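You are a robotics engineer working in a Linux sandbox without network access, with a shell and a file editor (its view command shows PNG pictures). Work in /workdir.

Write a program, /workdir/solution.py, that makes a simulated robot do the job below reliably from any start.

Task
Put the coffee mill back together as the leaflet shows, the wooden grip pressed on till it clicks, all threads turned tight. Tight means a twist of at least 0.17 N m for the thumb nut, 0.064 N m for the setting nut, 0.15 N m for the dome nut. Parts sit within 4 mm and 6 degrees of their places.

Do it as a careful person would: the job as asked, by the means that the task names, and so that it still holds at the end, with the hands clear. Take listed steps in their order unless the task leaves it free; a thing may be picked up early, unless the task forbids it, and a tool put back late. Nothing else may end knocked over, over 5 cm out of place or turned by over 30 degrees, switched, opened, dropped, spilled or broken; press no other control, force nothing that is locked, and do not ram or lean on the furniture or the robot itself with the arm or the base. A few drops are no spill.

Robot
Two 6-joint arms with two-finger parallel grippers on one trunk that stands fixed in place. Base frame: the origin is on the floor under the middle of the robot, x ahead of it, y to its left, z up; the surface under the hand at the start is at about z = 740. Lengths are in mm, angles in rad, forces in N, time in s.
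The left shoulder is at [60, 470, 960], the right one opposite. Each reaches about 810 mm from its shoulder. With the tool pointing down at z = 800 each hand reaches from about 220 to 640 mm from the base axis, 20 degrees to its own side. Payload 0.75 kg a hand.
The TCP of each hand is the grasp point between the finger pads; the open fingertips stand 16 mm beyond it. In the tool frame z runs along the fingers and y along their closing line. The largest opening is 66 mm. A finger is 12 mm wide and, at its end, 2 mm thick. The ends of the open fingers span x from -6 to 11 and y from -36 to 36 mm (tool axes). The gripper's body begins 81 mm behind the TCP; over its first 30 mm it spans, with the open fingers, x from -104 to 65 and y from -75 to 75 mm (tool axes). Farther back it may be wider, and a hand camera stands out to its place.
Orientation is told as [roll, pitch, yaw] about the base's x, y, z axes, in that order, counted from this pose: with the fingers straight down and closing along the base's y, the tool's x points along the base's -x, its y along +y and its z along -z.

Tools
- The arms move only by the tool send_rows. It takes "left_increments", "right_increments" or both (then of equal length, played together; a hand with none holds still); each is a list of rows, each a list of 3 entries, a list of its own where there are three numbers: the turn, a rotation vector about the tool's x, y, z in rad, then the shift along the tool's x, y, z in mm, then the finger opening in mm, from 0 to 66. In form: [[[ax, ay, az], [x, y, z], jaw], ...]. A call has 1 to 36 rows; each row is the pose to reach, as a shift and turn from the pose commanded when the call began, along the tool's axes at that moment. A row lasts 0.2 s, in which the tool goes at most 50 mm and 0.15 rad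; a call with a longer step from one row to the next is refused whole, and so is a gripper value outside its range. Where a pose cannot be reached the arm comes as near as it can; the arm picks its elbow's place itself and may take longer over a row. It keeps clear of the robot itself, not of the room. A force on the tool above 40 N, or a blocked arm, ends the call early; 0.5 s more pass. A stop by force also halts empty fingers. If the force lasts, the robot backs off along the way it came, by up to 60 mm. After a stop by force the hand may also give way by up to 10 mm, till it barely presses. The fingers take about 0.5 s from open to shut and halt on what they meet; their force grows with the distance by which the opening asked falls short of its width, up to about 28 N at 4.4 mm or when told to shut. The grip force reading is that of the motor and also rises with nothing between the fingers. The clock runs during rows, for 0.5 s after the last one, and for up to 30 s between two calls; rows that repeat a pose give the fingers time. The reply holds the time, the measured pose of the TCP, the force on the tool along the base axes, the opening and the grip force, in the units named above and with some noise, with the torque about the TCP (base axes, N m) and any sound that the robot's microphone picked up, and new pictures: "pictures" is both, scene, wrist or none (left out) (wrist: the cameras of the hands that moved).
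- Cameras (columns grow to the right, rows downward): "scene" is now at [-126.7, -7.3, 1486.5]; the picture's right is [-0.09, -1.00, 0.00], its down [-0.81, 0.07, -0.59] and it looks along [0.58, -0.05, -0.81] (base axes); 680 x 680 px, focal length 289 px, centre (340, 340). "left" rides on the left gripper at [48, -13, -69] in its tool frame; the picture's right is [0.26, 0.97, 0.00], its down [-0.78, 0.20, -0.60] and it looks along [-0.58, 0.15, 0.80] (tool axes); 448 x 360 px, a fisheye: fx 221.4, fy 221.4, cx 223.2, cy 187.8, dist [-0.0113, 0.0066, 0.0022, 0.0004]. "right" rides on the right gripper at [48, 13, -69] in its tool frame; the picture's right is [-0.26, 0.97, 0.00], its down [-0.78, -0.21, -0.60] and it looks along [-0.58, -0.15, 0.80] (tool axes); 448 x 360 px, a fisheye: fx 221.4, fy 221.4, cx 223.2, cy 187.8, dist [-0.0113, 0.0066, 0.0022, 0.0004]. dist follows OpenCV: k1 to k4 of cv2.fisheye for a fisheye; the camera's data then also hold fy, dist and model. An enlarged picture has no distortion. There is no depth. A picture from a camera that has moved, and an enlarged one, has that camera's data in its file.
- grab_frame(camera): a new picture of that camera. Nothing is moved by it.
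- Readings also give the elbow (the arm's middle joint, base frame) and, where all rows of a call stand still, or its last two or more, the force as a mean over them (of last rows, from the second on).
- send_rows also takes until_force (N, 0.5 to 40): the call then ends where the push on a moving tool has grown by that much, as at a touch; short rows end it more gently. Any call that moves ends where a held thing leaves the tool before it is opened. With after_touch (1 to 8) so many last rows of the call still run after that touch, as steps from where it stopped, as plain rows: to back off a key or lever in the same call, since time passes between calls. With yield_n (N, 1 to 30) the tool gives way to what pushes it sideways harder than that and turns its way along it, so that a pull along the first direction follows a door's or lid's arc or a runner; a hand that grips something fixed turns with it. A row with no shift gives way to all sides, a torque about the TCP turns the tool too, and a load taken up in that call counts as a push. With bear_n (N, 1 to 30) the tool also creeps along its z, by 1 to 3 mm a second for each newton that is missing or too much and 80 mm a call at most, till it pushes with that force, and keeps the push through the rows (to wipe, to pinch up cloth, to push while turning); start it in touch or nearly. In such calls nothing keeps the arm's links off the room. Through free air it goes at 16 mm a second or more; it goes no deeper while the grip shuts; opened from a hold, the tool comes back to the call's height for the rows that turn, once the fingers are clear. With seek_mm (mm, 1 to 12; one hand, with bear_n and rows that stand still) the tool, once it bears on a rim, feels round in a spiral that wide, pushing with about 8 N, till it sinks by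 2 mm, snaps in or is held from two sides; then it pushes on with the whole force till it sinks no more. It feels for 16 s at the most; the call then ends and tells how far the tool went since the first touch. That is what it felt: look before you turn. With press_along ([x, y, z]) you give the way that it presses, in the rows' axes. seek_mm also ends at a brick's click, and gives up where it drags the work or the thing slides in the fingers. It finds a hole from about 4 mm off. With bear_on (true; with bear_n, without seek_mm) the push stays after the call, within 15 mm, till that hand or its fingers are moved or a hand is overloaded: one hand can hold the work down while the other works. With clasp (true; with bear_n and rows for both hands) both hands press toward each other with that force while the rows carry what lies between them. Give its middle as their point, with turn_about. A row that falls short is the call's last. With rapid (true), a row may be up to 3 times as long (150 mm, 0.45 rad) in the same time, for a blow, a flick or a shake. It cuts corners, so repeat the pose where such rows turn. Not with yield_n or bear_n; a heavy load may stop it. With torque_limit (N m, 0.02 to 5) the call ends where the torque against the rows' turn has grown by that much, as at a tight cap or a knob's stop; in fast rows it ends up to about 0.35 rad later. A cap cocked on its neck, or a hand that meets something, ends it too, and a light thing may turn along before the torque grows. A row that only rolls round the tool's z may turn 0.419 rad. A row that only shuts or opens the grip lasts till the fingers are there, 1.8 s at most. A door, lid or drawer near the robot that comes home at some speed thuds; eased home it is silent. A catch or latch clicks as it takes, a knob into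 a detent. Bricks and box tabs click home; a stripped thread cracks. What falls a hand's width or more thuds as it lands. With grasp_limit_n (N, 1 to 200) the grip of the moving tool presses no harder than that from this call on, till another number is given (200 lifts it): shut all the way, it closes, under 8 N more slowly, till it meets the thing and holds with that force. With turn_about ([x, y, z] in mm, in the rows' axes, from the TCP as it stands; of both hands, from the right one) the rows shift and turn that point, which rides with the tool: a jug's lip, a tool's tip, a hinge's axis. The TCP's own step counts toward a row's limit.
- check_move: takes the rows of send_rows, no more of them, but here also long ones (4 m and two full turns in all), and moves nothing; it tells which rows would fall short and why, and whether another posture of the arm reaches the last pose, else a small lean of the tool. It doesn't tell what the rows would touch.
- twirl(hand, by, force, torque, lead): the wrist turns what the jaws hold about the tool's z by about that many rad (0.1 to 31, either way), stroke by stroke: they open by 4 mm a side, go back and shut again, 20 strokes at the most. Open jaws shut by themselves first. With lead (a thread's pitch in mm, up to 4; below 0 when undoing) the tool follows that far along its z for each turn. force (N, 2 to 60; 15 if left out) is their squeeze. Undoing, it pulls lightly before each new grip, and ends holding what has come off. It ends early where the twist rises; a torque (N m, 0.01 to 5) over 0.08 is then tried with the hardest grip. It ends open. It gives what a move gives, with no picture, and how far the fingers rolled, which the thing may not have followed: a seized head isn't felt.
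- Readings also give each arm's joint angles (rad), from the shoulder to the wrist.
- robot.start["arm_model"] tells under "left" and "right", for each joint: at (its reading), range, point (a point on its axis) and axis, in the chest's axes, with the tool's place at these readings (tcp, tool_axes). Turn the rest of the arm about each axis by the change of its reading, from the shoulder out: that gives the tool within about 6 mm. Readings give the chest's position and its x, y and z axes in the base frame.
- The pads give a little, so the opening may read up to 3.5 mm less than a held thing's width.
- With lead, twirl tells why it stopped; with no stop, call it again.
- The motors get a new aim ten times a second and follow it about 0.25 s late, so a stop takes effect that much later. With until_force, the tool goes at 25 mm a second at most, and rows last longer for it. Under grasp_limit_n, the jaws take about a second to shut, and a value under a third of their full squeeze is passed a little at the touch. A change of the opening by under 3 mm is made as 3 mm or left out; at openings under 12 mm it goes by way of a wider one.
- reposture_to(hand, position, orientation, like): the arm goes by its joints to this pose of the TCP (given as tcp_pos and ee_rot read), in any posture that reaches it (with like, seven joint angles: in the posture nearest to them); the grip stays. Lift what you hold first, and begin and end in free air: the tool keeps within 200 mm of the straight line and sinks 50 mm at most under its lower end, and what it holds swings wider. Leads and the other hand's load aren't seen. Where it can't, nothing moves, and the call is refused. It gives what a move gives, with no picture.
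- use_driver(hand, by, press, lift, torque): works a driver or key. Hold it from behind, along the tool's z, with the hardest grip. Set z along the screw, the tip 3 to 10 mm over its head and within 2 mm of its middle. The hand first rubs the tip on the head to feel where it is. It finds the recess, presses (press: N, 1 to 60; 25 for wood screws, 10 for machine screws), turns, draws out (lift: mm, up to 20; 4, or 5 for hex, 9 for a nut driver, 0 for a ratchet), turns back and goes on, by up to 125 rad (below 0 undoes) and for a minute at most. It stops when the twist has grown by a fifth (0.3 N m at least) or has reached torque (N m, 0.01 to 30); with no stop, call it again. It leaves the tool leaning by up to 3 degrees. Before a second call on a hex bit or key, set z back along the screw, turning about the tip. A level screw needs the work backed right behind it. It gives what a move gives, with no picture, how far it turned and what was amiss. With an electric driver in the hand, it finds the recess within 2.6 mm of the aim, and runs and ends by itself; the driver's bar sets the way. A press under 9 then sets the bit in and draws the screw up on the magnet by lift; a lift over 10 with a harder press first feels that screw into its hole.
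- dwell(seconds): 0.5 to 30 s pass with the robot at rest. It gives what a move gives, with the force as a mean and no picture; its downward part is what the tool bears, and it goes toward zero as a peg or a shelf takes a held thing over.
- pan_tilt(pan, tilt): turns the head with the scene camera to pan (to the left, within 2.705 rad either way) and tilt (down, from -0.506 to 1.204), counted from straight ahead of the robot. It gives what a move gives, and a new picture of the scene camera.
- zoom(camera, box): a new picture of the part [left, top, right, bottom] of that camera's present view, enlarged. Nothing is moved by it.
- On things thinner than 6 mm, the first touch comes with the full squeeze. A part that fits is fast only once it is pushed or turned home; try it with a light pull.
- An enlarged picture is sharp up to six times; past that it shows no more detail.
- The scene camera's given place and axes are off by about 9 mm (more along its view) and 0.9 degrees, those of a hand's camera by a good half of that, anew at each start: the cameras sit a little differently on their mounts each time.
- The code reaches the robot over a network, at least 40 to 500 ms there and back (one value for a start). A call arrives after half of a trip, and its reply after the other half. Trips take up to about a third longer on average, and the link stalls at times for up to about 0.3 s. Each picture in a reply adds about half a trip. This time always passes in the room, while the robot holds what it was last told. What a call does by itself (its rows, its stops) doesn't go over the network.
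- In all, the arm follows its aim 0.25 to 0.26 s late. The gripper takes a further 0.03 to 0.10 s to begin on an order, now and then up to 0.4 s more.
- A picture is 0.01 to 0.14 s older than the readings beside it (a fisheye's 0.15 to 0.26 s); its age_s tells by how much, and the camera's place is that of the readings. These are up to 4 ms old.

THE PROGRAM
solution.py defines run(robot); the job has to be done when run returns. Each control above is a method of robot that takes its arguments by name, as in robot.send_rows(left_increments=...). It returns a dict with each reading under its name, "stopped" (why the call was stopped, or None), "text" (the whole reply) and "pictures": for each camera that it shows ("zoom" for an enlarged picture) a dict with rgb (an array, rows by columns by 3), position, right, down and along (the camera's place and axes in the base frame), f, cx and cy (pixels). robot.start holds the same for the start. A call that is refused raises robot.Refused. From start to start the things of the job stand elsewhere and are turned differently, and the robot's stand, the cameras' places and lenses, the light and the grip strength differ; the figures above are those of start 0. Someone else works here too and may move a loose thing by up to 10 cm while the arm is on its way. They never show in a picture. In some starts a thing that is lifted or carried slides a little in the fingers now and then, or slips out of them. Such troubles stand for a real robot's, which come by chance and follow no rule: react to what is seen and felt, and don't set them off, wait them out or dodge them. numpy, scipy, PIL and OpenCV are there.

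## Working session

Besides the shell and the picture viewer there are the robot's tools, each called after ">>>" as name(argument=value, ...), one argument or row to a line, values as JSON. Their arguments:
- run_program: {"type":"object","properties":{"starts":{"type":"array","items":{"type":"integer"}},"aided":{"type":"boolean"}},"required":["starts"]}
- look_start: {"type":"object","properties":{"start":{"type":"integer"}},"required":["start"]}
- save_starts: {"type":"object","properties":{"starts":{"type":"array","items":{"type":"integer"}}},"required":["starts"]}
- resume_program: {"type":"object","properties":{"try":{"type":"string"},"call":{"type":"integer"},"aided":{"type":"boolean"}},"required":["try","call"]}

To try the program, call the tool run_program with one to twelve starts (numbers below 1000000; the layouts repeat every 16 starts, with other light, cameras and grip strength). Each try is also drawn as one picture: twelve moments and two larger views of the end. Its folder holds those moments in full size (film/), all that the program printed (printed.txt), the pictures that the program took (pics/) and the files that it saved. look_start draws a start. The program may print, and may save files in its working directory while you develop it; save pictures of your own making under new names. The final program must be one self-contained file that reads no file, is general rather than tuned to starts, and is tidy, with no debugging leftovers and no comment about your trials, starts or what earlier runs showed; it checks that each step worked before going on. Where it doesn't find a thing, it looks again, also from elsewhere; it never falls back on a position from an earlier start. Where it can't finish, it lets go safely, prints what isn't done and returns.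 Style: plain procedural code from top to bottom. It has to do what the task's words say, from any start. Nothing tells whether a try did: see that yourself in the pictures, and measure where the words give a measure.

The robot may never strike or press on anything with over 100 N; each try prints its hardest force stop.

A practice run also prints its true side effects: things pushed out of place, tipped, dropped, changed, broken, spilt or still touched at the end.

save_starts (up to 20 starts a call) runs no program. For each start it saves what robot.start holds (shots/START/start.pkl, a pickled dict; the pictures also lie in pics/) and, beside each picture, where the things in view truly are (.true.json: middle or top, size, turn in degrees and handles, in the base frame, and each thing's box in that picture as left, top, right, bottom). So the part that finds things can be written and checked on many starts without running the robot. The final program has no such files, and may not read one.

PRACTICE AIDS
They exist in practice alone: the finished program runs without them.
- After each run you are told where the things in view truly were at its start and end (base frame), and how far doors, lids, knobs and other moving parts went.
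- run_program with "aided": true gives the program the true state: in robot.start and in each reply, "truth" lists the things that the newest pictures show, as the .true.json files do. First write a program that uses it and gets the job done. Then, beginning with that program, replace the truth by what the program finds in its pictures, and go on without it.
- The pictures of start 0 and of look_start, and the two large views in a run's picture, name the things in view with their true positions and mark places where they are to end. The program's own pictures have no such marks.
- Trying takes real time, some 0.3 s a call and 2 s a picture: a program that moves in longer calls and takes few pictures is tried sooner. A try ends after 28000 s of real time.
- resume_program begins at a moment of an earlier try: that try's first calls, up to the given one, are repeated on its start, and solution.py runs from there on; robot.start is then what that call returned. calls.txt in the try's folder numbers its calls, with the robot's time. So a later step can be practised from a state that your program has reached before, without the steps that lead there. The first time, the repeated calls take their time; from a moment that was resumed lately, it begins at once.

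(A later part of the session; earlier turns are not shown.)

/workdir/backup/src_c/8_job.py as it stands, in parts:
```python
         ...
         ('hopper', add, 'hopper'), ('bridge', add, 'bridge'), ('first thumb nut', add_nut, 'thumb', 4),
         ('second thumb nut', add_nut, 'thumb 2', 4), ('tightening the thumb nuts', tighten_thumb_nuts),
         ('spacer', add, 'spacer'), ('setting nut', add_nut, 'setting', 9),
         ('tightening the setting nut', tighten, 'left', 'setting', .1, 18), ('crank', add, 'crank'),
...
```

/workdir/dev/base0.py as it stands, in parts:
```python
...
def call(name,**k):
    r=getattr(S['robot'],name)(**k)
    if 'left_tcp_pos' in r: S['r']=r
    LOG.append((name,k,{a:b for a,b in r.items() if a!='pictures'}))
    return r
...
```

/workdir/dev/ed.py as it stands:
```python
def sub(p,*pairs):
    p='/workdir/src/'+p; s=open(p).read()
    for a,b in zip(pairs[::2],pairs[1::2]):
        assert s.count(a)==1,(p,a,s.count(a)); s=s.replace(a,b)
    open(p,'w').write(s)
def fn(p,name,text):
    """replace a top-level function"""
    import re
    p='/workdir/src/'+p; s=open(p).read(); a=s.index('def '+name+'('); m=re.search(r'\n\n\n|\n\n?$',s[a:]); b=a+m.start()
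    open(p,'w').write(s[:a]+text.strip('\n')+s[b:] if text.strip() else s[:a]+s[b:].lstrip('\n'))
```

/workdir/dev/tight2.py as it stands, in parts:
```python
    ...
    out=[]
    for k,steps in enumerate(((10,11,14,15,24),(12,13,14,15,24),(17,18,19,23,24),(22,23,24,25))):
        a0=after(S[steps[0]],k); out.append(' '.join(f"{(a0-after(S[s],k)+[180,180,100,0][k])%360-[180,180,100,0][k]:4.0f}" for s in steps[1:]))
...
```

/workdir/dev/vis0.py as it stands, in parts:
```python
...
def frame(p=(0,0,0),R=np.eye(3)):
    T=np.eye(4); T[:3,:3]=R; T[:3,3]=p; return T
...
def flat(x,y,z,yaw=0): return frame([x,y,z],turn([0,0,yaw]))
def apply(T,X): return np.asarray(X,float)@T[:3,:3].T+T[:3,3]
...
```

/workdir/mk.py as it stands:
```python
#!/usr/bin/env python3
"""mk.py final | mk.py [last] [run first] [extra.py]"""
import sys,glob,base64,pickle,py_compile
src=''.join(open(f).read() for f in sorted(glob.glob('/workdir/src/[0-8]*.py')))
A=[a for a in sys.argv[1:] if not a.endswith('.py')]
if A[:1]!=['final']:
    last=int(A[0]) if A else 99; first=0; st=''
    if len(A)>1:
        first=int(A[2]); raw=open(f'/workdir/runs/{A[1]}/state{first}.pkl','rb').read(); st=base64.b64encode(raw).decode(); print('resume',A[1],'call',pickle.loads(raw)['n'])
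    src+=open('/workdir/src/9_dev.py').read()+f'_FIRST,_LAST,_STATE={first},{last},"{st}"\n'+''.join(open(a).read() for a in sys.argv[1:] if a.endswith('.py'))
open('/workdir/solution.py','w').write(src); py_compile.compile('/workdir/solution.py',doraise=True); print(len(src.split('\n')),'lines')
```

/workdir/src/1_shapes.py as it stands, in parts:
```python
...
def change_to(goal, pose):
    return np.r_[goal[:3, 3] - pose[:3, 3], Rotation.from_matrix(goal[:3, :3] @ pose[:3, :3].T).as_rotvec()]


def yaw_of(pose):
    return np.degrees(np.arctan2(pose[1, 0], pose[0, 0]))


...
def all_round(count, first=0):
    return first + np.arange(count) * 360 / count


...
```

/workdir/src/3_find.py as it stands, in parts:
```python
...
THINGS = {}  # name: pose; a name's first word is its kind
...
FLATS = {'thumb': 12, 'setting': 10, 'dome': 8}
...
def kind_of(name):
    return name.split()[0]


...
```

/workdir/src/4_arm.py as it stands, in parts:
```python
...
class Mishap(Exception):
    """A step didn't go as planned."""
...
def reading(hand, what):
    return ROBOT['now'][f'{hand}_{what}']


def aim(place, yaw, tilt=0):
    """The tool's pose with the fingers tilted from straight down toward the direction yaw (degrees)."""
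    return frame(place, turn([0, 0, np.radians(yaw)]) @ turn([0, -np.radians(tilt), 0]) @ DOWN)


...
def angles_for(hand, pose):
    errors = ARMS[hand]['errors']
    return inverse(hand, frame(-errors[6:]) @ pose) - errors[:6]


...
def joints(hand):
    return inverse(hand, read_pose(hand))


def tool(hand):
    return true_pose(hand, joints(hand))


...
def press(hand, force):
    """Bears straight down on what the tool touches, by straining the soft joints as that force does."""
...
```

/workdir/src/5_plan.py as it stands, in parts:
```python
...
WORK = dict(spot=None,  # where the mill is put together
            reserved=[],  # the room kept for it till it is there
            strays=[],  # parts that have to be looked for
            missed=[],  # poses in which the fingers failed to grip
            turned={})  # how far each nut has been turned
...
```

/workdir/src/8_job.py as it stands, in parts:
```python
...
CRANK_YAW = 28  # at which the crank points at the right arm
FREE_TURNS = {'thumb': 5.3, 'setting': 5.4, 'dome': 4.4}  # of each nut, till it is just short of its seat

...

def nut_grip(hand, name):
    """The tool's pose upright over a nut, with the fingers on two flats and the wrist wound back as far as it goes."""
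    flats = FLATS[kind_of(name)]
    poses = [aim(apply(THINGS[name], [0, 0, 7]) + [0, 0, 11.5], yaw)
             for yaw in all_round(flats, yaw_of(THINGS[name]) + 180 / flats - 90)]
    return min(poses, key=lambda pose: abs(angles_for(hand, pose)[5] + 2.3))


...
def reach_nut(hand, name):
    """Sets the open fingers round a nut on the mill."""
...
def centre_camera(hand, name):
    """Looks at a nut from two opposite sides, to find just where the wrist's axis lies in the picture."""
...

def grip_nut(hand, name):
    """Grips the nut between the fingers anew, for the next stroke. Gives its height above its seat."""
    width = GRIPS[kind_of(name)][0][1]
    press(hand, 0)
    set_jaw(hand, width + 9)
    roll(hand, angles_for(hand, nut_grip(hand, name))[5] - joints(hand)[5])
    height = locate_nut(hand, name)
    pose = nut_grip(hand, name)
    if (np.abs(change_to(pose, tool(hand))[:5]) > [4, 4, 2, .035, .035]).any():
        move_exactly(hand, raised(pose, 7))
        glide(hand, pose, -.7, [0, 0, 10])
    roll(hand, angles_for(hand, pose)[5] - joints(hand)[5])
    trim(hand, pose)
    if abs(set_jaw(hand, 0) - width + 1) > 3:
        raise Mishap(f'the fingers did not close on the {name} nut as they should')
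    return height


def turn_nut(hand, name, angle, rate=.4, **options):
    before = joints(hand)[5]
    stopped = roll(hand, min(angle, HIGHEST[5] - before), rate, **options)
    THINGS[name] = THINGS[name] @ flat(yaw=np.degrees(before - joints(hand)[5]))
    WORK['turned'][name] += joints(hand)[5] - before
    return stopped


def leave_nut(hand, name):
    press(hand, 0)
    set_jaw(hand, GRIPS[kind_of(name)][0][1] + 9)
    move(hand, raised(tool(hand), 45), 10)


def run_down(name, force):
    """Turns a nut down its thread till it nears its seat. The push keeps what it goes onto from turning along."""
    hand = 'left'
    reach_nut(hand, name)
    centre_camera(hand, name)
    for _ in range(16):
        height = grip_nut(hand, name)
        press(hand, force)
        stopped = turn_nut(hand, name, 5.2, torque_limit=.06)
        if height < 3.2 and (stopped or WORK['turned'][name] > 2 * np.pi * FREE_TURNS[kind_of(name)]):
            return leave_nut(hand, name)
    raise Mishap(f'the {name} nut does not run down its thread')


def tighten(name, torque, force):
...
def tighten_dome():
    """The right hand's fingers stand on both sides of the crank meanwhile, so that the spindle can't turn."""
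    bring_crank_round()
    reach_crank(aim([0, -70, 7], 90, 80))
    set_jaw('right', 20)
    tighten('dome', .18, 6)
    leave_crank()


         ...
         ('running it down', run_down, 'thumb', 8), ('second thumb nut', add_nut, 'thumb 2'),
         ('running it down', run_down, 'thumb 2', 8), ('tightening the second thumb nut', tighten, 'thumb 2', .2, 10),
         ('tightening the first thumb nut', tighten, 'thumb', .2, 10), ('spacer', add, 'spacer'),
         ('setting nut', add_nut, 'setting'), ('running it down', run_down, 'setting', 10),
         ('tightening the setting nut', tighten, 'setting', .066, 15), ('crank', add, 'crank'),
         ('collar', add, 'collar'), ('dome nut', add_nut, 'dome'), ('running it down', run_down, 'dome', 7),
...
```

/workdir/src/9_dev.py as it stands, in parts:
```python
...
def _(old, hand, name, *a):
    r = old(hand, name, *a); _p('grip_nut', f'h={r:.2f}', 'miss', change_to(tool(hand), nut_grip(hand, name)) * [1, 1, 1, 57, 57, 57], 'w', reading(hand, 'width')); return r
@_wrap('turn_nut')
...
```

```bash
cd /workdir
cp -r src backup/src_g2; grep -n "FLATS" src/*.py dev/mock*.py | cut -c1-190; cat dev/ed.py; sed -n '/^def take(/,/^def /p;/^def grasp(/,/^def /p' src/7_handle.py
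```

```text
src/3_find.py:8:FLATS = {'thumb': 12, 'setting': 10, 'dome': 8}
src/3_find.py:81:    onto_flat = turn([0, 0, np.pi / FLATS[kind] if kind in FLATS else 0])
src/3_find.py:92:    return span(min(reach, 180 / FLATS.get(kind, np.inf)), 6)
src/3_find.py:97:    yaws = directions(name, roll, reach * (kind_of(name) not in FLATS))
src/3_find.py:104:    return aside, aside, up + askew, 3 * askew, 3 * askew, 6 * (askew or kind_of(name) in {**SYMMETRY, **FLATS})
src/5_plan.py:86:GRIPS = {kind: [([flat(yaw=yaw) @ grip for yaw in all_round({**SYMMETRY, **FLATS}.get(kind, 24))], width, worse)
src/6_look.py:155:    yaws = directions(name) if kind in FLATS else span(3 * (kind in SYMMETRY), 1.5)
src/8_job.py:210:    flats = FLATS[kind_of(name)]
src/9_dev.py:20:    t = min(T, key=lambda t: norm(c - t['centre'])); m = 360 / {**SYMMETRY, **FLATS}.get(k, 1e9)
dev/mock.py:37:    for n in BUILT: THINGS[n]=raised(seat_of(n,yaw_of(THINGS[n]) if n=='crank' else None),2.1*(kind_of(n) in FLATS and len(a)>1 and a[1][0,2]>3))
def sub(p,*pairs):
    p='/workdir/src/'+p; s=open(p).read()
    for a,b in zip(pairs[::2],pairs[1::2]):
        assert s.count(a)==1,(p,a,s.count(a)); s=s.replace(a,b)
    open(p,'w').write(s)
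def fn(p,name,text):
    """replace a top-level function"""
    import re
    p='/workdir/src/'+p; s=open(p).read(); a=s.index('def '+name+'('); m=re.search(r'\n\n\n|\n\n?$',s[a:]); b=a+m.start()
    open(p,'w').write(s[:a]+text.strip('\n')+s[b:] if text.strip() else s[:a]+s[b:].lstrip('\n'))
def take(hand, name, grip, width):
    """Grips the part over which the hand hovers."""
    arm, pose = ARMS[hand], raised(THINGS[name] @ grip, sunk(THINGS[name] @ grip, opening_for(width)))
    move_exactly(hand, raised(pose, 26))
    move(hand, raised(pose, 13), 6, settle=False)
    if glide(hand, pose, -1.2, [0, 0, 10], 2):
        trim(hand, pose)
    else:
        press(hand, 0)
    held = set_jaw(hand, 0)
    if not width - 4.5 < held < width + 2.5:
        set_jaw(hand, opening_for(width))
        move(hand, raised(pose, 45))
        WORK['missed'].append(pose)
        WORK['strays'].append(name)
        raise Mishap(f'the fingers did not close on the {name} as they should')
    arm.update(held=name, grip=inv(THINGS[name]) @ pose, width=held, origin=THINGS[name])


def reach_for(hand, name, grip, width):
def grasp(name, goal, tilts=ANY_TILT):
    """Grips a part so that it can be brought to the goal. Gives the hand and the pose in which the part will arrive."""
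    for _ in range(5):
        hand, grip, width, end = way_for(name, goal, tilts)
        if reach_for(hand, name, grip, width):
            return hand, end
    raise Mishap(f'the {name} could not be gripped')
```

```bash
cd /workdir; python3 - <<'E'
exec(open('dev/ed.py').read())
F='8_job.py'
sub(F,"FREE_TURNS = {'thumb': 5.3, 'setting': 5.4, 'dome': 4.4}","FREE_TURNS = {'thumb': 5.9, 'setting': 5.8, 'dome': 4.5}")
fn(F,'nut_grip','''
def nut_grip(hand, name, aside=0):
    """The tool's pose upright over a nut, with the wrist wound back as far as it goes and its axis aside of the nut's."""
    poses = [aim(apply(THINGS[name], [0, 0, 7]) + [0, 0, 11.5], yaw) @ frame([-aside, 0, 0])
             for yaw in all_round(8, yaw_of(THINGS[name]) + 22.5)]
    return min(poses, key=lambda pose: abs(angles_for(hand, pose)[5] + 2.25))
''')
sub(F,"def grip_nut(hand, name):","def grip_nut(hand, name, aside=0):","    pose = nut_grip(hand, name)\n","    pose = nut_grip(hand, name, aside)\n")
fn(F,'run_down','''
def run_down(name, force):
    """Turns a nut down its thread till it nears its seat. The push keeps what it goes onto from turning along."""
    hand = 'left'
    reach_nut(hand, name)
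    centre_camera(hand, name)
    for _ in range(16):
        low = grip_nut(hand, name) < 3.2
        rest = 2 * np.pi * FREE_TURNS[kind_of(name)] - WORK['turned'][name] if low else np.inf
        press(hand, force)
        if turn_nut(hand, name, max(rest, .1), torque_limit=.06) and low or rest < 5:
            return leave_nut(hand, name)
    raise Mishap(f'the {name} nut does not run down its thread')
''')
fn(F,'tighten','''
def grip_narrowest(hand, name):
    """Takes a nut by its narrowest flats and in the middle of the pads, for only so do they pass on much torque."""
    for _ in range(3):
        grip_nut(hand, name, 2)
        if reading(hand, 'width') < 23.1:
            break
        THINGS[name] = THINGS[name] @ flat(yaw=360 / FLATS[kind_of(name)])
    return reading(hand, 'width')


def twist(hand):
    """The torque that the wrist still bears at rest, when most of its own friction has eased."""
    return np.mean([call('dwell', seconds=seconds)[f'{hand}_moment'][2] for seconds in (1, .5, .5)])


def tighten(name, torque, force):
    """Turns a nut on bit by bit till it bears the torque, or nearly that where the fingers slip. Gives the angle."""
    hand, before, least = 'left', WORK['turned'][name], torque - .06
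    reach_nut(hand, name)
    for _ in range(14):
        width = grip_narrowest(hand, name)
        press(hand, force)
        end = joints(hand)[5] + .8
        while joints(hand)[5] < end and reading(hand, 'width') < width + .5:
            turn_nut(hand, name, .2 if reading(hand, 'moment')[2] < .14 else .07, .05)
            if reading(hand, 'moment')[2] > torque - .02 and twist(hand) > torque:
                leave_nut(hand, name)
                return WORK['turned'][name] - before
        if joints(hand)[5] < end:
            torque = max(least, torque - .02)
    raise Mishap(f'the {name} nut does not come tight')


def tighten_thumb_nuts():
    """Each nut rocks the bridge under the other, so they are taken in turn till one needs no more turning."""
    for count, name in enumerate(['thumb 2', 'thumb'] * 4):
        if tighten(name, .31, 10) < .45 and count:
            return
    raise Mishap('the thumb nuts do not stay tight')


def tighten_setting_nut():
    """Turns it till the wrist is stopped twice over, pushing harder with each new grip lest the spindle turn along."""
    hand, name = 'left', 'setting'
    reach_nut(hand, name)
    for force in range(15, 23):
        grip_nut(hand, name)
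        for angle, rate, limit in ((5.2, .2, .05), (1.4, .04, .066), (1.4, .04, .066)):
            press(hand, force)
            if not turn_nut(hand, name, angle, rate, torque_limit=limit):
                break
        else:
            return leave_nut(hand, name)
    raise Mishap('the setting nut does not come tight')
''')
sub(F,"    tighten('dome', .18, 6)","    tighten('dome', .28, 6)",
"('tightening the second thumb nut', tighten, 'thumb 2', .2, 10),\n         ('tightening the first thumb nut', tighten, 'thumb', .2, 10), ('spacer'","('tightening the thumb nuts', tighten_thumb_nuts),\n         ('spacer'",
"('tightening the setting nut', tighten, 'setting', .066, 15)","('tightening the setting nut', tighten_setting_nut)")
sub('9_dev.py',"change_to(tool(hand), nut_grip(hand, name))","change_to(tool(hand), nut_grip(hand, name, *a))")
E
tail -75 src/8_job.py | sed -n '/^STEPS/,/^$/p'; grep -n "def all_round" -A3 src/*.py
```

```text
STEPS = [('finding the parts', get_ready), ('case', bring_case), ('top board', add_board), ('tray', add_tray),
         ('shutting the tray', shut_tray), ('burr ring', add, 'ring'), ('spindle', add, 'spindle'),
         ('hopper', add, 'hopper'), ('bridge', add, 'bridge'), ('first thumb nut', add_nut, 'thumb'),
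         ('running it down', run_down, 'thumb', 8), ('second thumb nut', add_nut, 'thumb 2'),
         ('running it down', run_down, 'thumb 2', 8), ('tightening the thumb nuts', tighten_thumb_nuts),
         ('spacer', add, 'spacer'),
         ('setting nut', add_nut, 'setting'), ('running it down', run_down, 'setting', 10),
         ('tightening the setting nut', tighten_setting_nut), ('crank', add, 'crank'),
         ('collar', add, 'collar'), ('dome nut', add_nut, 'dome'), ('running it down', run_down, 'dome', 7),
         ('tightening the dome nut', tighten_dome), ('wooden grip', add_grip), ('pressing the grip on', click_grip_home),
         ('clearing the hands', park, *ARMS)]

src/1_shapes.py:78:def all_round(count, first=0):
src/1_shapes.py-79-    return first + np.arange(count) * 360 / count
src/1_shapes.py-80-
src/1_shapes.py-81-
```

```bash
cd /workdir; python3 - <<'E'
exec(open('dev/ed.py').read())
F='8_job.py'
sub(F,'''        end = joints(hand)[5] + .8
        while joints(hand)[5] < end and reading(hand, 'width') < width + .5:
            turn_nut(hand, name, .2 if reading(hand, 'moment')[2] < .14 else .07, .05)
            if reading(hand, 'moment')[2] > torque - .02 and twist(hand) > torque:
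                leave_nut(hand, name)
                return WORK['turned'][name] - before
        if joints(hand)[5] < end:
            torque = max(least, torque - .02)
''','''        stroke = 0
        while stroke < .8:
            angle = .2 if reading(hand, 'moment')[2] < .14 and (stroke or count) else .07
            stroke += angle
            turn_nut(hand, name, angle, .05)
            if reading(hand, 'moment')[2] > torque - .02 and twist(hand) > torque:
                leave_nut(hand, name)
                return WORK['turned'][name] - before
            if abs(reading(hand, 'width') - width) > .5:
                torque = max(least, torque - .02)
                break
''')
sub(F,"angle = .2 if reading(hand, 'moment')[2] < .14 and (stroke or count) else .07","angle = .2 if stroke and reading(hand, 'moment')[2] < .14 else .07",
"""('tightening the thumb nuts', tighten_thumb_nuts),
         ('spacer', add, 'spacer'),
         ('setting nut', add_nut, 'setting'), ('running it down', run_down, 'setting', 10),
""","""('tightening the thumb nuts', tighten_thumb_nuts),
         ('spacer', add, 'spacer'), ('setting nut', add_nut, 'setting'), ('running it down', run_down, 'setting', 10),
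""")
s=open('dev/tight2.py').read().replace("((10,11,14,15,24),(12,13,14,15,24),(17,18,19,23,24),(22,23,24,25))","((10,11,14,18,23),(12,13,14,18,23),(16,17,18,22,23),(21,22,23,24))")
open('dev/tight2.py','w').write(s)
E
sed -n '/^def tighten(/,/^def tighten_thumb/p' src/8_job.py; ./mk.py 26
```

```text
def tighten(name, torque, force):
    """Turns a nut on bit by bit till it bears the torque, or nearly that where the fingers slip. Gives the angle."""
    hand, before, least = 'left', WORK['turned'][name], torque - .06
    reach_nut(hand, name)
    for _ in range(14):
        width = grip_narrowest(hand, name)
        press(hand, force)
        stroke = 0
        while stroke < .8:
            angle = .2 if stroke and reading(hand, 'moment')[2] < .14 else .07
            stroke += angle
            turn_nut(hand, name, angle, .05)
            if reading(hand, 'moment')[2] > torque - .02 and twist(hand) > torque:
                leave_nut(hand, name)
                return WORK['turned'][name] - before
            if abs(reading(hand, 'width') - width) > .5:
                torque = max(least, torque - .02)
                break
    raise Mishap(f'the {name} nut does not come tight')


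def tighten_thumb_nuts():
2239 lines
```

>>> run_program(
  starts=[7,22,43,49,50,51,52,53,56,58,60,62],
  aided=true,
)

```text
start 7: the program ran to its end; ended at 4642 s after 2802 calls; force stops 0; side effects: none; picture: runs/057_start7/film.png
truly, at the start (base frame, mm): mill case middle [647.0, -65.0, 812.0], turned -94.0 degrees; grounds tray middle [426.0, -20.0, 757.0], turned -82.0 degrees; top board middle [679.0, 136.0, 754.0], turned -60.0 degrees; burr ring middle [541.0, -180.0, 752.0], turned -93.0 degrees; burr spindle middle [586.0, -254.0, 797.0], turned -100.0 degrees; red hopper middle [672.0, -222.0, 756.0], turned -74.0 degrees; iron bridge middle [459.0, -195.0, 753.0], turned -81.0 degrees; white spacer middle [536.0, 55.0, 746.0], turned -104.0 degrees; mill crank middle [406.0, -202.0, 761.0], turned -81.0 degrees; brass collar middle [546.0, -251.0, 744.0], turned -87.0 degrees; thumb nut middle [565.0, 256.0, 746.0], turned -85.0 degrees; thumb nut middle [328.0, 146.0, 746.0], turned -54.0 degrees; setting nut middle [557.0, 146.0, 745.0], turned -108.0 degrees; dome nut middle [551.0, -338.0, 749.0], turned -80.0 degrees; wooden grip middle [704.0, -336.0, 759.0], turned -85.0 degrees; bridge rest middle [433.0, -199.0, 745.0], turned -81.0 degrees
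truly, at the end (base frame, mm): mill case middle [255.0, 18.0, 812.0], turned -3.0 degrees; grounds tray middle [255.0, 5.0, 767.0], turned -3.0 degrees; top board middle [255.0, 19.0, 829.0], turned 177.0 degrees; burr ring middle [254.0, 20.0, 825.0], turned -30.0 degrees; burr spindle middle [255.0, 19.0, 867.0], turned -162.0 degrees; red hopper middle [255.0, 19.0, 849.0], turned -37.0 degrees; iron bridge middle [256.0, 19.0, 868.0], turned 177.0 degrees; white spacer middle [255.0, 18.0, 877.0], turned -149.0 degrees; mill crank middle [281.0, -10.0, 904.0], turned -48.0 degrees; brass collar middle [255.0, 19.0, 911.0], turned -117.0 degrees; thumb nut middle [205.0, 21.0, 877.0], turned 170.0 degrees; thumb nut middle [305.0, 16.0, 877.0], turned -93.0 degrees; setting nut middle [255.0, 19.0, 888.0], turned 118.0 degrees; dome nut middle [255.0, 18.0, 925.0], turned -143.0 degrees; wooden grip middle [309.0, -40.0, 919.0], turned -35.0 degrees; blue xylophone bar middle [445.0, 440.0, 745.0], turned -92.0 degrees
Setback: the grip does not go onto the crank.
The mill is together.
calls 2802 cpu 66 MB 285

start 22: the program ran to its end; ended at 2982 s after 2164 calls; force stops 0; side effects: none; picture: runs/057_start22/film.png
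truly, at the start (base frame, mm): mill case middle [658.0, -57.0, 812.0], turned -92.0 degrees; grounds tray middle [462.0, 29.0, 757.0], turned -84.0 degrees; top board middle [692.0, 156.0, 754.0], turned -88.0 degrees; burr ring middle [538.0, -196.0, 752.0], turned -70.0 degrees; burr spindle middle [521.0, -269.0, 797.0], turned -58.0 degrees; red hopper middle [641.0, -196.0, 756.0], turned -77.0 degrees; iron bridge middle [427.0, -162.0, 753.0], turned -56.0 degrees; white spacer middle [459.0, 127.0, 746.0], turned -79.0 degrees; mill crank middle [382.0, -192.0, 761.0], turned -56.0 degrees; brass collar middle [564.0, -404.0, 744.0], turned -124.0 degrees; thumb nut middle [396.0, 98.0, 746.0], turned -122.0 degrees; thumb nut middle [550.0, 247.0, 746.0], turned -84.0 degrees; setting nut middle [591.0, 182.0, 745.0], turned -74.0 degrees; dome nut middle [518.0, -325.0, 749.0], turned -59.0 degrees; wooden grip middle [653.0, -345.0, 759.0], turned -81.0 degrees; bridge rest middle [405.0, -177.0, 745.0], turned -56.0 degrees
truly, at the end (base frame, mm): mill case middle [254.0, 27.0, 812.0], turned 4.0 degrees; grounds tray middle [255.0, 14.0, 767.0], turned 4.0 degrees; top board middle [253.0, 26.0, 829.0], turned -176.0 degrees; burr ring middle [254.0, 26.0, 825.0], turned -57.0 degrees; burr spindle middle [255.0, 26.0, 867.0], turned -125.0 degrees; red hopper middle [254.0, 26.0, 849.0], turned -39.0 degrees; iron bridge middle [255.0, 26.0, 868.0], turned -176.0 degrees; white spacer middle [255.0, 26.0, 877.0], turned -106.0 degrees; mill crank middle [270.0, -10.0, 904.0], turned -69.0 degrees; brass collar middle [255.0, 27.0, 911.0], turned -146.0 degrees; thumb nut middle [303.0, 30.0, 877.0], turned 152.0 degrees; thumb nut middle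 [204.0, 24.0, 877.0], turned -179.0 degrees; setting nut middle [255.0, 26.0, 888.0], turned 112.0 degrees; dome nut middle [255.0, 26.0, 925.0], turned -140.0 degrees; wooden grip middle [284.0, -48.0, 919.0], turned 138.0 degrees; blue xylophone bar middle [445.0, 440.0, 745.0], turned -92.0 degrees
The mill is together.
calls 2164 cpu 46 MB 286

start 43: the program ran to its end; ended at 2357 s after 1967 calls; force stops 0; side effects: none; picture: runs/057_start43/film.png
truly, at the start (base frame, mm): mill case middle [617.0, -64.0, 812.0], turned -90.0 degrees; grounds tray middle [438.0, 64.0, 757.0], turned -65.0 degrees; top board middle [685.0, 107.0, 754.0], turned -120.0 degrees; burr ring middle [579.0, -222.0, 752.0], turned -75.0 degrees; burr spindle middle [517.0, -133.0, 797.0], turned -85.0 degrees; red hopper middle [682.0, -190.0, 756.0], turned -93.0 degrees; iron bridge middle [453.0, -163.0, 753.0], turned -67.0 degrees; white spacer middle [468.0, 162.0, 746.0], turned -106.0 degrees; mill crank middle [403.0, -184.0, 761.0], turned -67.0 degrees; brass collar middle [339.0, -269.0, 744.0], turned -102.0 degrees; thumb nut middle [509.0, 241.0, 746.0], turned -84.0 degrees; thumb nut middle [410.0, 191.0, 746.0], turned -87.0 degrees; setting nut middle [621.0, 253.0, 745.0], turned -110.0 degrees; dome nut middle [458.0, -271.0, 749.0], turned -57.0 degrees; wooden grip middle [636.0, -304.0, 759.0], turned -116.0 degrees; bridge rest middle [428.0, -174.0, 745.0], turned -67.0 degrees
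truly, at the end (base frame, mm): mill case middle [286.0, -19.0, 812.0], turned 9.0 degrees; grounds tray middle [289.0, -33.0, 767.0], turned 9.0 degrees; top board middle [285.0, -19.0, 829.0], turned -171.0 degrees; burr ring middle [285.0, -20.0, 825.0], turned -50.0 degrees; burr spindle middle [286.0, -19.0, 867.0], turned -48.0 degrees; red hopper middle [285.0, -20.0, 849.0], turned 20.0 degrees; iron bridge middle [286.0, -19.0, 868.0], turned -170.0 degrees; white spacer middle [286.0, -20.0, 877.0], turned -148.0 degrees; mill crank middle [403.0, -184.0, 761.0], turned -67.0 degrees; brass collar middle [339.0, -269.0, 744.0], turned -102.0 degrees; thumb nut middle [237.0, -27.0, 877.0], turned -148.0 degrees; thumb nut middle [335.0, -11.0, 877.0], turned -179.0 degrees; setting nut middle [548.0, 214.0, 745.0], turned -110.0 degrees; dome nut middle [458.0, -271.0, 749.0], turned -57.0 degrees; wooden grip middle [636.0, -304.0, 759.0], turned -116.0 degrees; blue xylophone bar middle [445.0, 440.0, 745.0], turned -92.0 degrees
Setback: the fingers did not close on the thumb 2 nut as they should.
Setback: stopped in row 3 (left hand): the held thing left the tool; the commanded pose is now the measured one.
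Setback: the setting does not sit in the fingers as it should.
Setback: the setting does not sit in the fingers as it should.
Setback: the setting does not sit in the fingers as it should.
Setback: the setting does not sit in the fingers as it should.
Setback: the setting does not sit in the fingers as it should.
Setback: the setting does not sit in the fingers as it should.
Not done: setting nut, running it down, tightening the setting nut, crank, collar, dome nut, running it down, tightening the dome nut, wooden grip, pressing the grip on, clearing the hands.
calls 1967 cpu 63 MB 286

start 49: the program ran to its end; ended at 3304 s after 2184 calls; force stops 0; side effects: none; picture: runs/057_start49/film.png
truly, at the start (base frame, mm): mill case middle [631.0, -57.0, 812.0], turned -97.0 degrees; grounds tray middle [433.0, 22.0, 757.0], turned -96.0 degrees; top board middle [702.0, 142.0, 754.0], turned -65.0 degrees; burr ring middle [531.0, -198.0, 752.0], turned -88.0 degrees; burr spindle middle [490.0, -138.0, 797.0], turned -92.0 degrees; red hopper middle [648.0, -217.0, 756.0], turned -101.0 degrees; iron bridge middle [417.0, -140.0, 753.0], turned -99.0 degrees; white spacer middle [492.0, 95.0, 746.0], turned -60.0 degrees; mill crank middle [364.0, -131.0, 761.0], turned -99.0 degrees; brass collar middle [462.0, -251.0, 744.0], turned -98.0 degrees; thumb nut middle [400.0, 142.0, 746.0], turned -90.0 degrees; thumb nut middle [506.0, 246.0, 746.0], turned -57.0 degrees; setting nut middle [610.0, 271.0, 745.0], turned -105.0 degrees; dome nut middle [552.0, -293.0, 749.0], turned -67.0 degrees; wooden grip middle [643.0, -317.0, 759.0], turned -92.0 degrees; bridge rest middle [391.0, -136.0, 745.0], turned -99.0 degrees
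truly, at the end (base frame, mm): mill case middle [238.0, 23.0, 812.0], turned 1.0 degrees; grounds tray middle [238.0, 9.0, 767.0], turned 1.0 degrees; top board middle [238.0, 22.0, 829.0], turned 1.0 degrees; burr ring middle [238.0, 23.0, 825.0], turned -132.0 degrees; burr spindle middle [239.0, 24.0, 867.0], turned 152.0 degrees; red hopper middle [237.0, 22.0, 849.0], turned -66.0 degrees; iron bridge middle [238.0, 23.0, 868.0], turned -179.0 degrees; white spacer middle [239.0, 23.0, 877.0], turned -124.0 degrees; mill crank middle [259.0, -10.0, 904.0], turned -60.0 degrees; thumb nut middle [288.0, 24.0, 877.0], turned -136.0 degrees; thumb nut middle [188.0, 22.0, 877.0], turned -84.0 degrees; setting nut middle [239.0, 24.0, 888.0], turned 54.0 degrees; dome nut middle [239.0, 24.0, 925.0], turned -129.0 degrees; wooden grip middle [279.0, -45.0, 920.0], turned -44.0 degrees; blue xylophone bar middle [445.0, 440.0, 745.0], turned -92.0 degrees; red xylophone bar middle [501.0, 440.0, 745.0], turned -87.0 degrees
Setback: the board does not sit in the fingers as it should.
Setback: the grip does not sit in its place.
Setback: the grip is nowhere to be seen.
Setback: the grip is nowhere to be seen.
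Setback: the grip is nowhere to be seen.
Not done: wooden grip, pressing the grip on, clearing the hands.
calls 2184 cpu 130 MB 297

start 50: the program ran to its end; ended at 3073 s after 2458 calls; force stops 0; side effects: none; picture: runs/057_start50/film.png
truly, at the start (base frame, mm): mill case middle [613.0, -55.0, 812.0], turned -96.0 degrees; grounds tray middle [397.0, 10.0, 757.0], turned -90.0 degrees; top board middle [652.0, 161.0, 754.0], turned -74.0 degrees; burr ring middle [575.0, -182.0, 752.0], turned -120.0 degrees; burr spindle middle [554.0, -264.0, 797.0], turned -82.0 degrees; red hopper middle [676.0, -207.0, 756.0], turned -84.0 degrees; iron bridge middle [498.0, -115.0, 753.0], turned -96.0 degrees; white spacer middle [551.0, 168.0, 746.0], turned -92.0 degrees; mill crank middle [444.0, -109.0, 761.0], turned -96.0 degrees; brass collar middle [466.0, -366.0, 744.0], turned -89.0 degrees; thumb nut middle [426.0, 77.0, 746.0], turned -59.0 degrees; thumb nut middle [331.0, 108.0, 746.0], turned -122.0 degrees; setting nut middle [552.0, 273.0, 745.0], turned -106.0 degrees; dome nut middle [445.0, -201.0, 749.0], turned -108.0 degrees; wooden grip middle [578.0, -353.0, 759.0], turned -110.0 degrees; bridge rest middle [471.0, -112.0, 745.0], turned -96.0 degrees
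truly, at the end (base frame, mm): mill case middle [244.0, 37.0, 812.0], turned -5.0 degrees; grounds tray middle [243.0, 23.0, 767.0], turned -5.0 degrees; top board middle [245.0, 36.0, 829.0], turned 174.0 degrees; burr ring middle [243.0, 36.0, 825.0], turned -144.0 degrees; burr spindle middle [244.0, 36.0, 867.0], turned -148.0 degrees; red hopper middle [244.0, 35.0, 849.0], turned -54.0 degrees; iron bridge middle [244.0, 37.0, 868.0], turned 175.0 degrees; white spacer middle [244.0, 36.0, 877.0], turned -132.0 degrees; mill crank middle [266.0, 3.0, 904.0], turned -58.0 degrees; brass collar middle [245.0, 36.0, 911.0], turned 28.0 degrees; thumb nut middle [194.0, 41.0, 877.0], turned -111.0 degrees; thumb nut middle [293.0, 32.0, 877.0], turned -158.0 degrees; setting nut middle [244.0, 36.0, 888.0], turned 113.0 degrees; dome nut middle [244.0, 36.0, 925.0], turned 156.0 degrees; wooden grip middle [287.0, -31.0, 919.0], turned 178.0 degrees; blue xylophone bar middle [445.0, 440.0, 745.0], turned -92.0 degrees
Setback: stopped in row 9 (left hand): the held thing left the tool; the commanded pose is now the measured one.
Setback: the fingers did not close on the thumb 2 nut as they should.
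Setback: the mill is not where it was.
Setback: the grip does not sit in its place.
The mill is together.
calls 2458 cpu 84 MB 286

start 51: the program ran to its end; ended at 2753 s after 2064 calls; force stops 0; side effects: none; picture: runs/057_start51/film.png
truly, at the start (base frame, mm): mill case middle [645.0, -58.0, 812.0], turned -100.0 degrees; grounds tray middle [484.0, 92.0, 757.0], turned -81.0 degrees; top board middle [660.0, 106.0, 754.0], turned -85.0 degrees; burr ring middle [574.0, -189.0, 752.0], turned -89.0 degrees; burr spindle middle [578.0, -248.0, 797.0], turned -74.0 degrees; red hopper middle [672.0, -227.0, 756.0], turned -94.0 degrees; iron bridge middle [492.0, -149.0, 753.0], turned -62.0 degrees; white spacer middle [524.0, 161.0, 746.0], turned -100.0 degrees; mill crank middle [444.0, -173.0, 761.0], turned -62.0 degrees; brass collar middle [414.0, -328.0, 744.0], turned -66.0 degrees; thumb nut middle [588.0, 244.0, 746.0], turned -98.0 degrees; thumb nut middle [429.0, 261.0, 746.0], turned -58.0 degrees; setting nut middle [526.0, 248.0, 745.0], turned -71.0 degrees; dome nut middle [568.0, -348.0, 749.0], turned -77.0 degrees; wooden grip middle [577.0, -299.0, 759.0], turned -69.0 degrees; bridge rest middle [468.0, -161.0, 745.0], turned -62.0 degrees
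truly, at the end (base frame, mm): mill case middle [255.0, 41.0, 812.0], turned 11.0 degrees; grounds tray middle [258.0, 27.0, 767.0], turned 11.0 degrees; top board middle [256.0, 41.0, 829.0], turned -169.0 degrees; burr ring middle [256.0, 39.0, 825.0], turned -6.0 degrees; burr spindle middle [256.0, 40.0, 867.0], turned -153.0 degrees; red hopper middle [255.0, 39.0, 849.0], turned -30.0 degrees; iron bridge middle [256.0, 41.0, 868.0], turned -170.0 degrees; white spacer middle [256.0, 40.0, 877.0], turned -134.0 degrees; mill crank middle [277.0, 7.0, 904.0], turned -58.0 degrees; brass collar middle [256.0, 41.0, 911.0], turned -96.0 degrees; thumb nut middle [206.0, 31.0, 877.0], turned -125.0 degrees; thumb nut middle [305.0, 50.0, 877.0], turned -108.0 degrees; setting nut middle [256.0, 40.0, 888.0], turned 100.0 degrees; dome nut middle [256.0, 40.0, 925.0], turned 143.0 degrees; wooden grip middle [299.0, -27.0, 919.0], turned 31.0 degrees; blue xylophone bar middle [445.0, 440.0, 745.0], turned -92.0 degrees
The mill is together.
calls 2064 cpu 49 MB 286

start 52: the program ran to its end; ended at 3444 s after 2485 calls; force stops 0; side effects: none; picture: runs/057_start52/film.png
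truly, at the start (base frame, mm): mill case middle [645.0, -56.0, 812.0], turned -79.0 degrees; grounds tray middle [451.0, 58.0, 757.0], turned -60.0 degrees; top board middle [705.0, 136.0, 754.0], turned -94.0 degrees; burr ring middle [482.0, -67.0, 752.0], turned -74.0 degrees; burr spindle middle [568.0, -271.0, 797.0], turned -84.0 degrees; red hopper middle [657.0, -211.0, 756.0], turned -65.0 degrees; iron bridge middle [448.0, -215.0, 753.0], turned -123.0 degrees; white spacer middle [502.0, 156.0, 746.0], turned -85.0 degrees; mill crank middle [402.0, -185.0, 761.0], turned -123.0 degrees; brass collar middle [465.0, -308.0, 744.0], turned -78.0 degrees; thumb nut middle [545.0, 232.0, 746.0], turned -67.0 degrees; thumb nut middle [446.0, 259.0, 746.0], turned -91.0 degrees; setting nut middle [595.0, 153.0, 745.0], turned -96.0 degrees; dome nut middle [627.0, -378.0, 749.0], turned -73.0 degrees; wooden grip middle [695.0, -347.0, 759.0], turned -81.0 degrees; bridge rest middle [425.0, -201.0, 745.0], turned -123.0 degrees
truly, at the end (base frame, mm): mill case middle [270.0, 9.0, 812.0], turned -23.0 degrees; grounds tray middle [266.0, -3.0, 767.0], turned -24.0 degrees; top board middle [269.0, 9.0, 829.0], turned 156.0 degrees; burr ring middle [270.0, 8.0, 825.0], turned -113.0 degrees; burr spindle middle [269.0, 9.0, 867.0], turned -38.0 degrees; red hopper middle [269.0, 8.0, 849.0], turned -43.0 degrees; iron bridge middle [270.0, 9.0, 868.0], turned 157.0 degrees; white spacer middle [270.0, 9.0, 877.0], turned 175.0 degrees; mill crank middle [287.0, -26.0, 904.0], turned -63.0 degrees; brass collar middle [270.0, 9.0, 911.0], turned -82.0 degrees; thumb nut middle [316.0, -10.0, 878.0], turned 30.0 degrees; thumb nut middle [224.0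, 29.0, 877.0], turned 79.0 degrees; setting nut middle [269.0, 9.0, 888.0], turned -96.0 degrees; dome nut middle [269.0, 9.0, 925.0], turned -67.0 degrees; wooden grip middle [306.0, -62.0, 919.0], turned -23.0 degrees; blue xylophone bar middle [445.0, 440.0, 745.0], turned -92.0 degrees
Setback: stopped in row 7 (left hand): the held thing left the tool; the commanded pose is now the measured one.
Setback: the mill is not where it was.
Setback: the thumb nut does not come tight.
The mill is together.
calls 2485 cpu 73 MB 286

start 53: the program ran to its end; ended at 3026 s after 1916 calls; force stops 0; side effects: none; picture: runs/057_start53/film.png
truly, at the start (base frame, mm): mill case middle [639.0, -63.0, 812.0], turned -84.0 degrees; grounds tray middle [435.0, 67.0, 757.0], turned -114.0 degrees; top board middle [674.0, 113.0, 754.0], turned -96.0 degrees; burr ring middle [577.0, -184.0, 752.0], turned -90.0 degrees; burr spindle middle [479.0, -235.0, 797.0], turned -106.0 degrees; red hopper middle [667.0, -211.0, 756.0], turned -86.0 degrees; iron bridge middle [491.0, -119.0, 753.0], turned -108.0 degrees; white spacer middle [574.0, 78.0, 746.0], turned -97.0 degrees; mill crank middle [439.0, -102.0, 761.0], turned -108.0 degrees; brass collar middle [472.0, -351.0, 744.0], turned -109.0 degrees; thumb nut middle [517.0, 202.0, 746.0], turned -91.0 degrees; thumb nut middle [566.0, 139.0, 746.0], turned -68.0 degrees; setting nut middle [586.0, 274.0, 745.0], turned -104.0 degrees; dome nut middle [548.0, -251.0, 749.0], turned -102.0 degrees; wooden grip middle [589.0, -340.0, 759.0], turned -101.0 degrees; bridge rest middle [465.0, -111.0, 745.0], turned -108.0 degrees
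truly, at the end (base frame, mm): mill case middle [264.0, 8.0, 812.0], turned 0.0 degrees; grounds tray middle [263.0, -5.0, 767.0], turned 0.0 degrees; top board middle [265.0, 8.0, 829.0], turned -179.0 degrees; burr ring middle [265.0, 7.0, 825.0], turned -75.0 degrees; burr spindle middle [265.0, 7.0, 867.0], turned 144.0 degrees; red hopper middle [266.0, 7.0, 849.0], turned -41.0 degrees; iron bridge middle [264.0, 8.0, 868.0], turned 180.0 degrees; white spacer middle [265.0, 8.0, 877.0], turned -147.0 degrees; mill crank middle [288.0, -24.0, 904.0], turned -55.0 degrees; brass collar middle [266.0, 8.0, 911.0], turned -96.0 degrees; thumb nut middle [314.0, 8.0, 877.0], turned -166.0 degrees; thumb nut middle [214.0, 8.0, 877.0], turned -127.0 degrees; setting nut middle [265.0, 7.0, 888.0], turned 80.0 degrees; dome nut middle [265.0, 7.0, 925.0], turned -163.0 degrees; wooden grip middle [311.0, -58.0, 919.0], turned -63.0 degrees; blue xylophone bar middle [445.0, 440.0, 745.0], turned -92.0 degrees
The mill is together.
calls 1916 cpu 58 MB 286

start 56: the program ran to its end; ended at 2880 s after 1900 calls; force stops 0; side effects: none; picture: runs/057_start56/film.png
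truly, at the start (base frame, mm): mill case middle [578.0, -54.0, 812.0], turned -97.0 degrees; grounds tray middle [472.0, 68.0, 757.0], turned -96.0 degrees; top board middle [646.0, 149.0, 754.0], turned -73.0 degrees; burr ring middle [573.0, -178.0, 752.0], turned -86.0 degrees; burr spindle middle [595.0, -263.0, 797.0], turned -79.0 degrees; red hopper middle [675.0, -202.0, 756.0], turned -89.0 degrees; iron bridge middle [497.0, -220.0, 753.0], turned -112.0 degrees; white spacer middle [472.0, 163.0, 746.0], turned -63.0 degrees; mill crank middle [448.0, -199.0, 761.0], turned -112.0 degrees; brass collar middle [589.0, -382.0, 744.0], turned -82.0 degrees; thumb nut middle [394.0, 150.0, 746.0], turned -121.0 degrees; thumb nut middle [433.0, 222.0, 746.0], turned -109.0 degrees; setting nut middle [610.0, 268.0, 745.0], turned -80.0 degrees; dome nut middle [419.0, -307.0, 749.0], turned -114.0 degrees; wooden grip middle [517.0, -325.0, 759.0], turned -93.0 degrees; bridge rest middle [472.0, -210.0, 745.0], turned -112.0 degrees
truly, at the end (base frame, mm): mill case middle [285.0, -1.0, 812.0], turned -2.0 degrees; grounds tray middle [284.0, -13.0, 767.0], turned -2.0 degrees; top board middle [284.0, -1.0, 829.0], turned 178.0 degrees; burr ring middle [285.0, -1.0, 825.0], turned -30.0 degrees; burr spindle middle [286.0, -1.0, 867.0], turned -129.0 degrees; red hopper middle [284.0, -2.0, 849.0], turned -46.0 degrees; iron bridge middle [285.0, -1.0, 868.0], turned 177.0 degrees; white spacer middle [286.0, -1.0, 877.0], turned -86.0 degrees; mill crank middle [304.0, -36.0, 904.0], turned -64.0 degrees; brass collar middle [286.0, 0.0, 911.0], turned -112.0 degrees; thumb nut middle [235.0, 1.0, 877.0], turned 157.0 degrees; thumb nut middle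 [335.0, -2.0, 877.0], turned -171.0 degrees; setting nut middle [286.0, -1.0, 888.0], turned 164.0 degrees; dome nut middle [287.0, -1.0, 925.0], turned 138.0 degrees; wooden grip middle [322.0, -73.0, 918.0], turned -53.0 degrees; blue xylophone bar middle [445.0, 440.0, 745.0], turned -92.0 degrees
The mill is together.
calls 1900 cpu 62 MB 285

start 58: the program ran to its end; ended at 3257 s after 2204 calls; force stops 0; side effects: none; picture: runs/057_start58/film.png
truly, at the start (base frame, mm): mill case middle [625.0, -56.0, 812.0], turned -96.0 degrees; grounds tray middle [400.0, -29.0, 757.0], turned -77.0 degrees; top board middle [680.0, 160.0, 754.0], turned -70.0 degrees; burr ring middle [573.0, -211.0, 752.0], turned -76.0 degrees; burr spindle middle [502.0, -219.0, 797.0], turned -106.0 degrees; red hopper middle [669.0, -239.0, 756.0], turned -92.0 degrees; iron bridge middle [422.0, -189.0, 753.0], turned -115.0 degrees; white spacer middle [483.0, 168.0, 746.0], turned -109.0 degrees; mill crank middle [374.0, -165.0, 761.0], turned -115.0 degrees; brass collar middle [482.0, -323.0, 744.0], turned -109.0 degrees; thumb nut middle [477.0, 92.0, 746.0], turned -67.0 degrees; thumb nut middle [466.0, 263.0, 746.0], turned -88.0 degrees; setting nut middle [533.0, 255.0, 745.0], turned -84.0 degrees; dome nut middle [605.0, -363.0, 749.0], turned -63.0 degrees; wooden grip middle [658.0, -339.0, 759.0], turned -89.0 degrees; bridge rest middle [398.0, -177.0, 745.0], turned -115.0 degrees
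truly, at the end (base frame, mm): mill case middle [258.0, 35.0, 812.0], turned 10.0 degrees; grounds tray middle [260.0, 22.0, 767.0], turned 10.0 degrees; top board middle [258.0, 34.0, 829.0], turned -169.0 degrees; burr ring middle [258.0, 33.0, 825.0], turned -172.0 degrees; burr spindle middle [259.0, 34.0, 867.0], turned -98.0 degrees; red hopper middle [257.0, 33.0, 849.0], turned -52.0 degrees; iron bridge middle [258.0, 34.0, 868.0], turned -169.0 degrees; white spacer middle [259.0, 34.0, 877.0], turned -136.0 degrees; mill crank middle [280.0, 1.0, 904.0], turned -58.0 degrees; brass collar middle [259.0, 34.0, 911.0], turned -125.0 degrees; thumb nut middle [307.0, 44.0, 877.0], turned -101.0 degrees; thumb nut middle [209.0, 25.0, 877.0], turned -144.0 degrees; setting nut middle [259.0, 34.0, 888.0], turned -17.0 degrees; dome nut middle [259.0, 34.0, 925.0], turned -144.0 degrees; wooden grip middle [301.0, -34.0, 919.0], turned -49.0 degrees; blue xylophone bar middle [445.0, 440.0, 745.0], turned -92.0 degrees
Setback: the fingers did not close on the tray as they should.
Setback: the crank does not turn with the dome nut.
The mill is together.
calls 2204 cpu 78 MB 286

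start 60: the program ran to its end; ended at 3522 s after 1768 calls; force stops 0; side effects: none; picture: runs/057_start60/film.png
truly, at the start (base frame, mm): mill case middle [645.0, -52.0, 812.0], turned -80.0 degrees; grounds tray middle [410.0, 35.0, 757.0], turned -56.0 degrees; top board middle [692.0, 123.0, 754.0], turned -82.0 degrees; burr ring middle [580.0, -210.0, 752.0], turned -63.0 degrees; burr spindle middle [542.0, -276.0, 797.0], turned -98.0 degrees; red hopper middle [678.0, -191.0, 756.0], turned -92.0 degrees; iron bridge middle [490.0, -160.0, 753.0], turned -95.0 degrees; white spacer middle [528.0, 121.0, 746.0], turned -86.0 degrees; mill crank middle [436.0, -154.0, 761.0], turned -95.0 degrees; brass collar middle [516.0, -356.0, 744.0], turned -99.0 degrees; thumb nut middle [561.0, 175.0, 746.0], turned -94.0 degrees; thumb nut middle [380.0, 164.0, 746.0], turned -91.0 degrees; setting nut middle [534.0, 273.0, 745.0], turned -93.0 degrees; dome nut middle [571.0, -349.0, 749.0], turned -95.0 degrees; wooden grip middle [619.0, -285.0, 759.0], turned -108.0 degrees; bridge rest middle [463.0, -157.0, 745.0], turned -95.0 degrees
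truly, at the end (base frame, mm): mill case middle [263.0, 14.0, 812.0], turned 4.0 degrees; grounds tray middle [263.0, 1.0, 767.0], turned 4.0 degrees; top board middle [263.0, 13.0, 829.0], turned -176.0 degrees; burr ring middle [264.0, 14.0, 825.0], turned -51.0 degrees; burr spindle middle [263.0, 12.0, 867.0], turned -43.0 degrees; red hopper middle [264.0, 13.0, 849.0], turned -37.0 degrees; iron bridge middle [439.0, -39.0, 743.0], turned 154.0 degrees; mill crank middle [436.0, -154.0, 761.0], turned -95.0 degrees; thumb nut middle [561.0, 175.0, 746.0], turned -94.0 degrees; thumb nut middle [380.0, 164.0, 746.0], turned -91.0 degrees; setting nut middle [534.0, 273.0, 745.0], turned -93.0 degrees; dome nut middle [571.0, -349.0, 749.0], turned -95.0 degrees; wooden grip middle [619.0, -285.0, 759.0], turned -108.0 degrees; bridge rest middle [463.0, -157.0, 745.0], turned -95.0 degrees; blue xylophone bar middle [445.0, 440.0, 745.0], turned -92.0 degrees; board rest middle [692.0, 123.0, 745.0], turned -82.0 degrees
Setback: stopped in row 9 (right hand): the held thing left the tool; the commanded pose is now the measured one.
Setback: stopped in row 1 (right hand): the held thing left the tool; the commanded pose is now the measured one.
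Setback: stopped in row 5 (right hand): the held thing left the tool; the commanded pose is now the measured one.
Setback: no hand can bring the bridge to its place.
Setback: no hand can bring the bridge to its place.
Setback: stopped in row 5 (right hand): the held thing left the tool; the commanded pose is now the measured one.
Not done: bridge, first thumb nut, running it down, second thumb nut, running it down, tightening the thumb nuts, spacer, setting nut, running it down, tightening the setting nut, crank, collar, dome nut, running it down, tightening the dome nut, wooden grip, pressing the grip on, clearing the hands.
calls 1768 cpu 683 MB 285

start 62: the program ran to its end; ended at 2849 s after 2117 calls; force stops 0; side effects: none; picture: runs/057_start62/film.png
truly, at the start (base frame, mm): mill case middle [651.0, -39.0, 812.0], turned -86.0 degrees; grounds tray middle [498.0, 39.0, 757.0], turned -84.0 degrees; top board middle [696.0, 151.0, 754.0], turned -122.0 degrees; burr ring middle [572.0, -187.0, 752.0], turned -92.0 degrees; burr spindle middle [527.0, -268.0, 797.0], turned -115.0 degrees; red hopper middle [665.0, -230.0, 756.0], turned -104.0 degrees; iron bridge middle [500.0, -144.0, 753.0], turned -93.0 degrees; white spacer middle [388.0, 99.0, 746.0], turned -64.0 degrees; mill crank middle [446.0, -141.0, 761.0], turned -93.0 degrees; brass collar middle [465.0, -352.0, 744.0], turned -92.0 degrees; thumb nut middle [537.0, 115.0, 746.0], turned -123.0 degrees; thumb nut middle [461.0, 175.0, 746.0], turned -103.0 degrees; setting nut middle [531.0, 251.0, 745.0], turned -112.0 degrees; dome nut middle [578.0, -332.0, 749.0], turned -126.0 degrees; wooden grip middle [704.0, -348.0, 759.0], turned -76.0 degrees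; bridge rest middle [473.0, -143.0, 745.0], turned -93.0 degrees
truly, at the end (base frame, mm): mill case middle [266.0, 13.0, 812.0], turned -3.0 degrees; grounds tray middle [264.0, 0.0, 767.0], turned -3.0 degrees; top board middle [266.0, 13.0, 829.0], turned 176.0 degrees; burr ring middle [266.0, 12.0, 825.0], turned -98.0 degrees; burr spindle middle [266.0, 12.0, 867.0], turned 177.0 degrees; red hopper middle [265.0, 11.0, 849.0], turned -65.0 degrees; iron bridge middle [265.0, 13.0, 868.0], turned 176.0 degrees; white spacer middle [266.0, 12.0, 877.0], turned -115.0 degrees; mill crank middle [285.0, -22.0, 904.0], turned -60.0 degrees; brass collar middle [266.0, 12.0, 911.0], turned 169.0 degrees; thumb nut middle [216.0, 16.0, 877.0], turned 94.0 degrees; thumb nut middle [316.0, 10.0, 877.0], turned -134.0 degrees; setting nut middle [266.0, 12.0, 888.0], turned 117.0 degrees; dome nut middle [266.0, 12.0, 925.0], turned -176.0 degrees; wooden grip middle [306.0, -58.0, 919.0], turned -14.0 degrees; blue xylophone bar middle [445.0, 440.0, 745.0], turned -92.0 degrees
The mill is together.
calls 2117 cpu 65 MB 286
```

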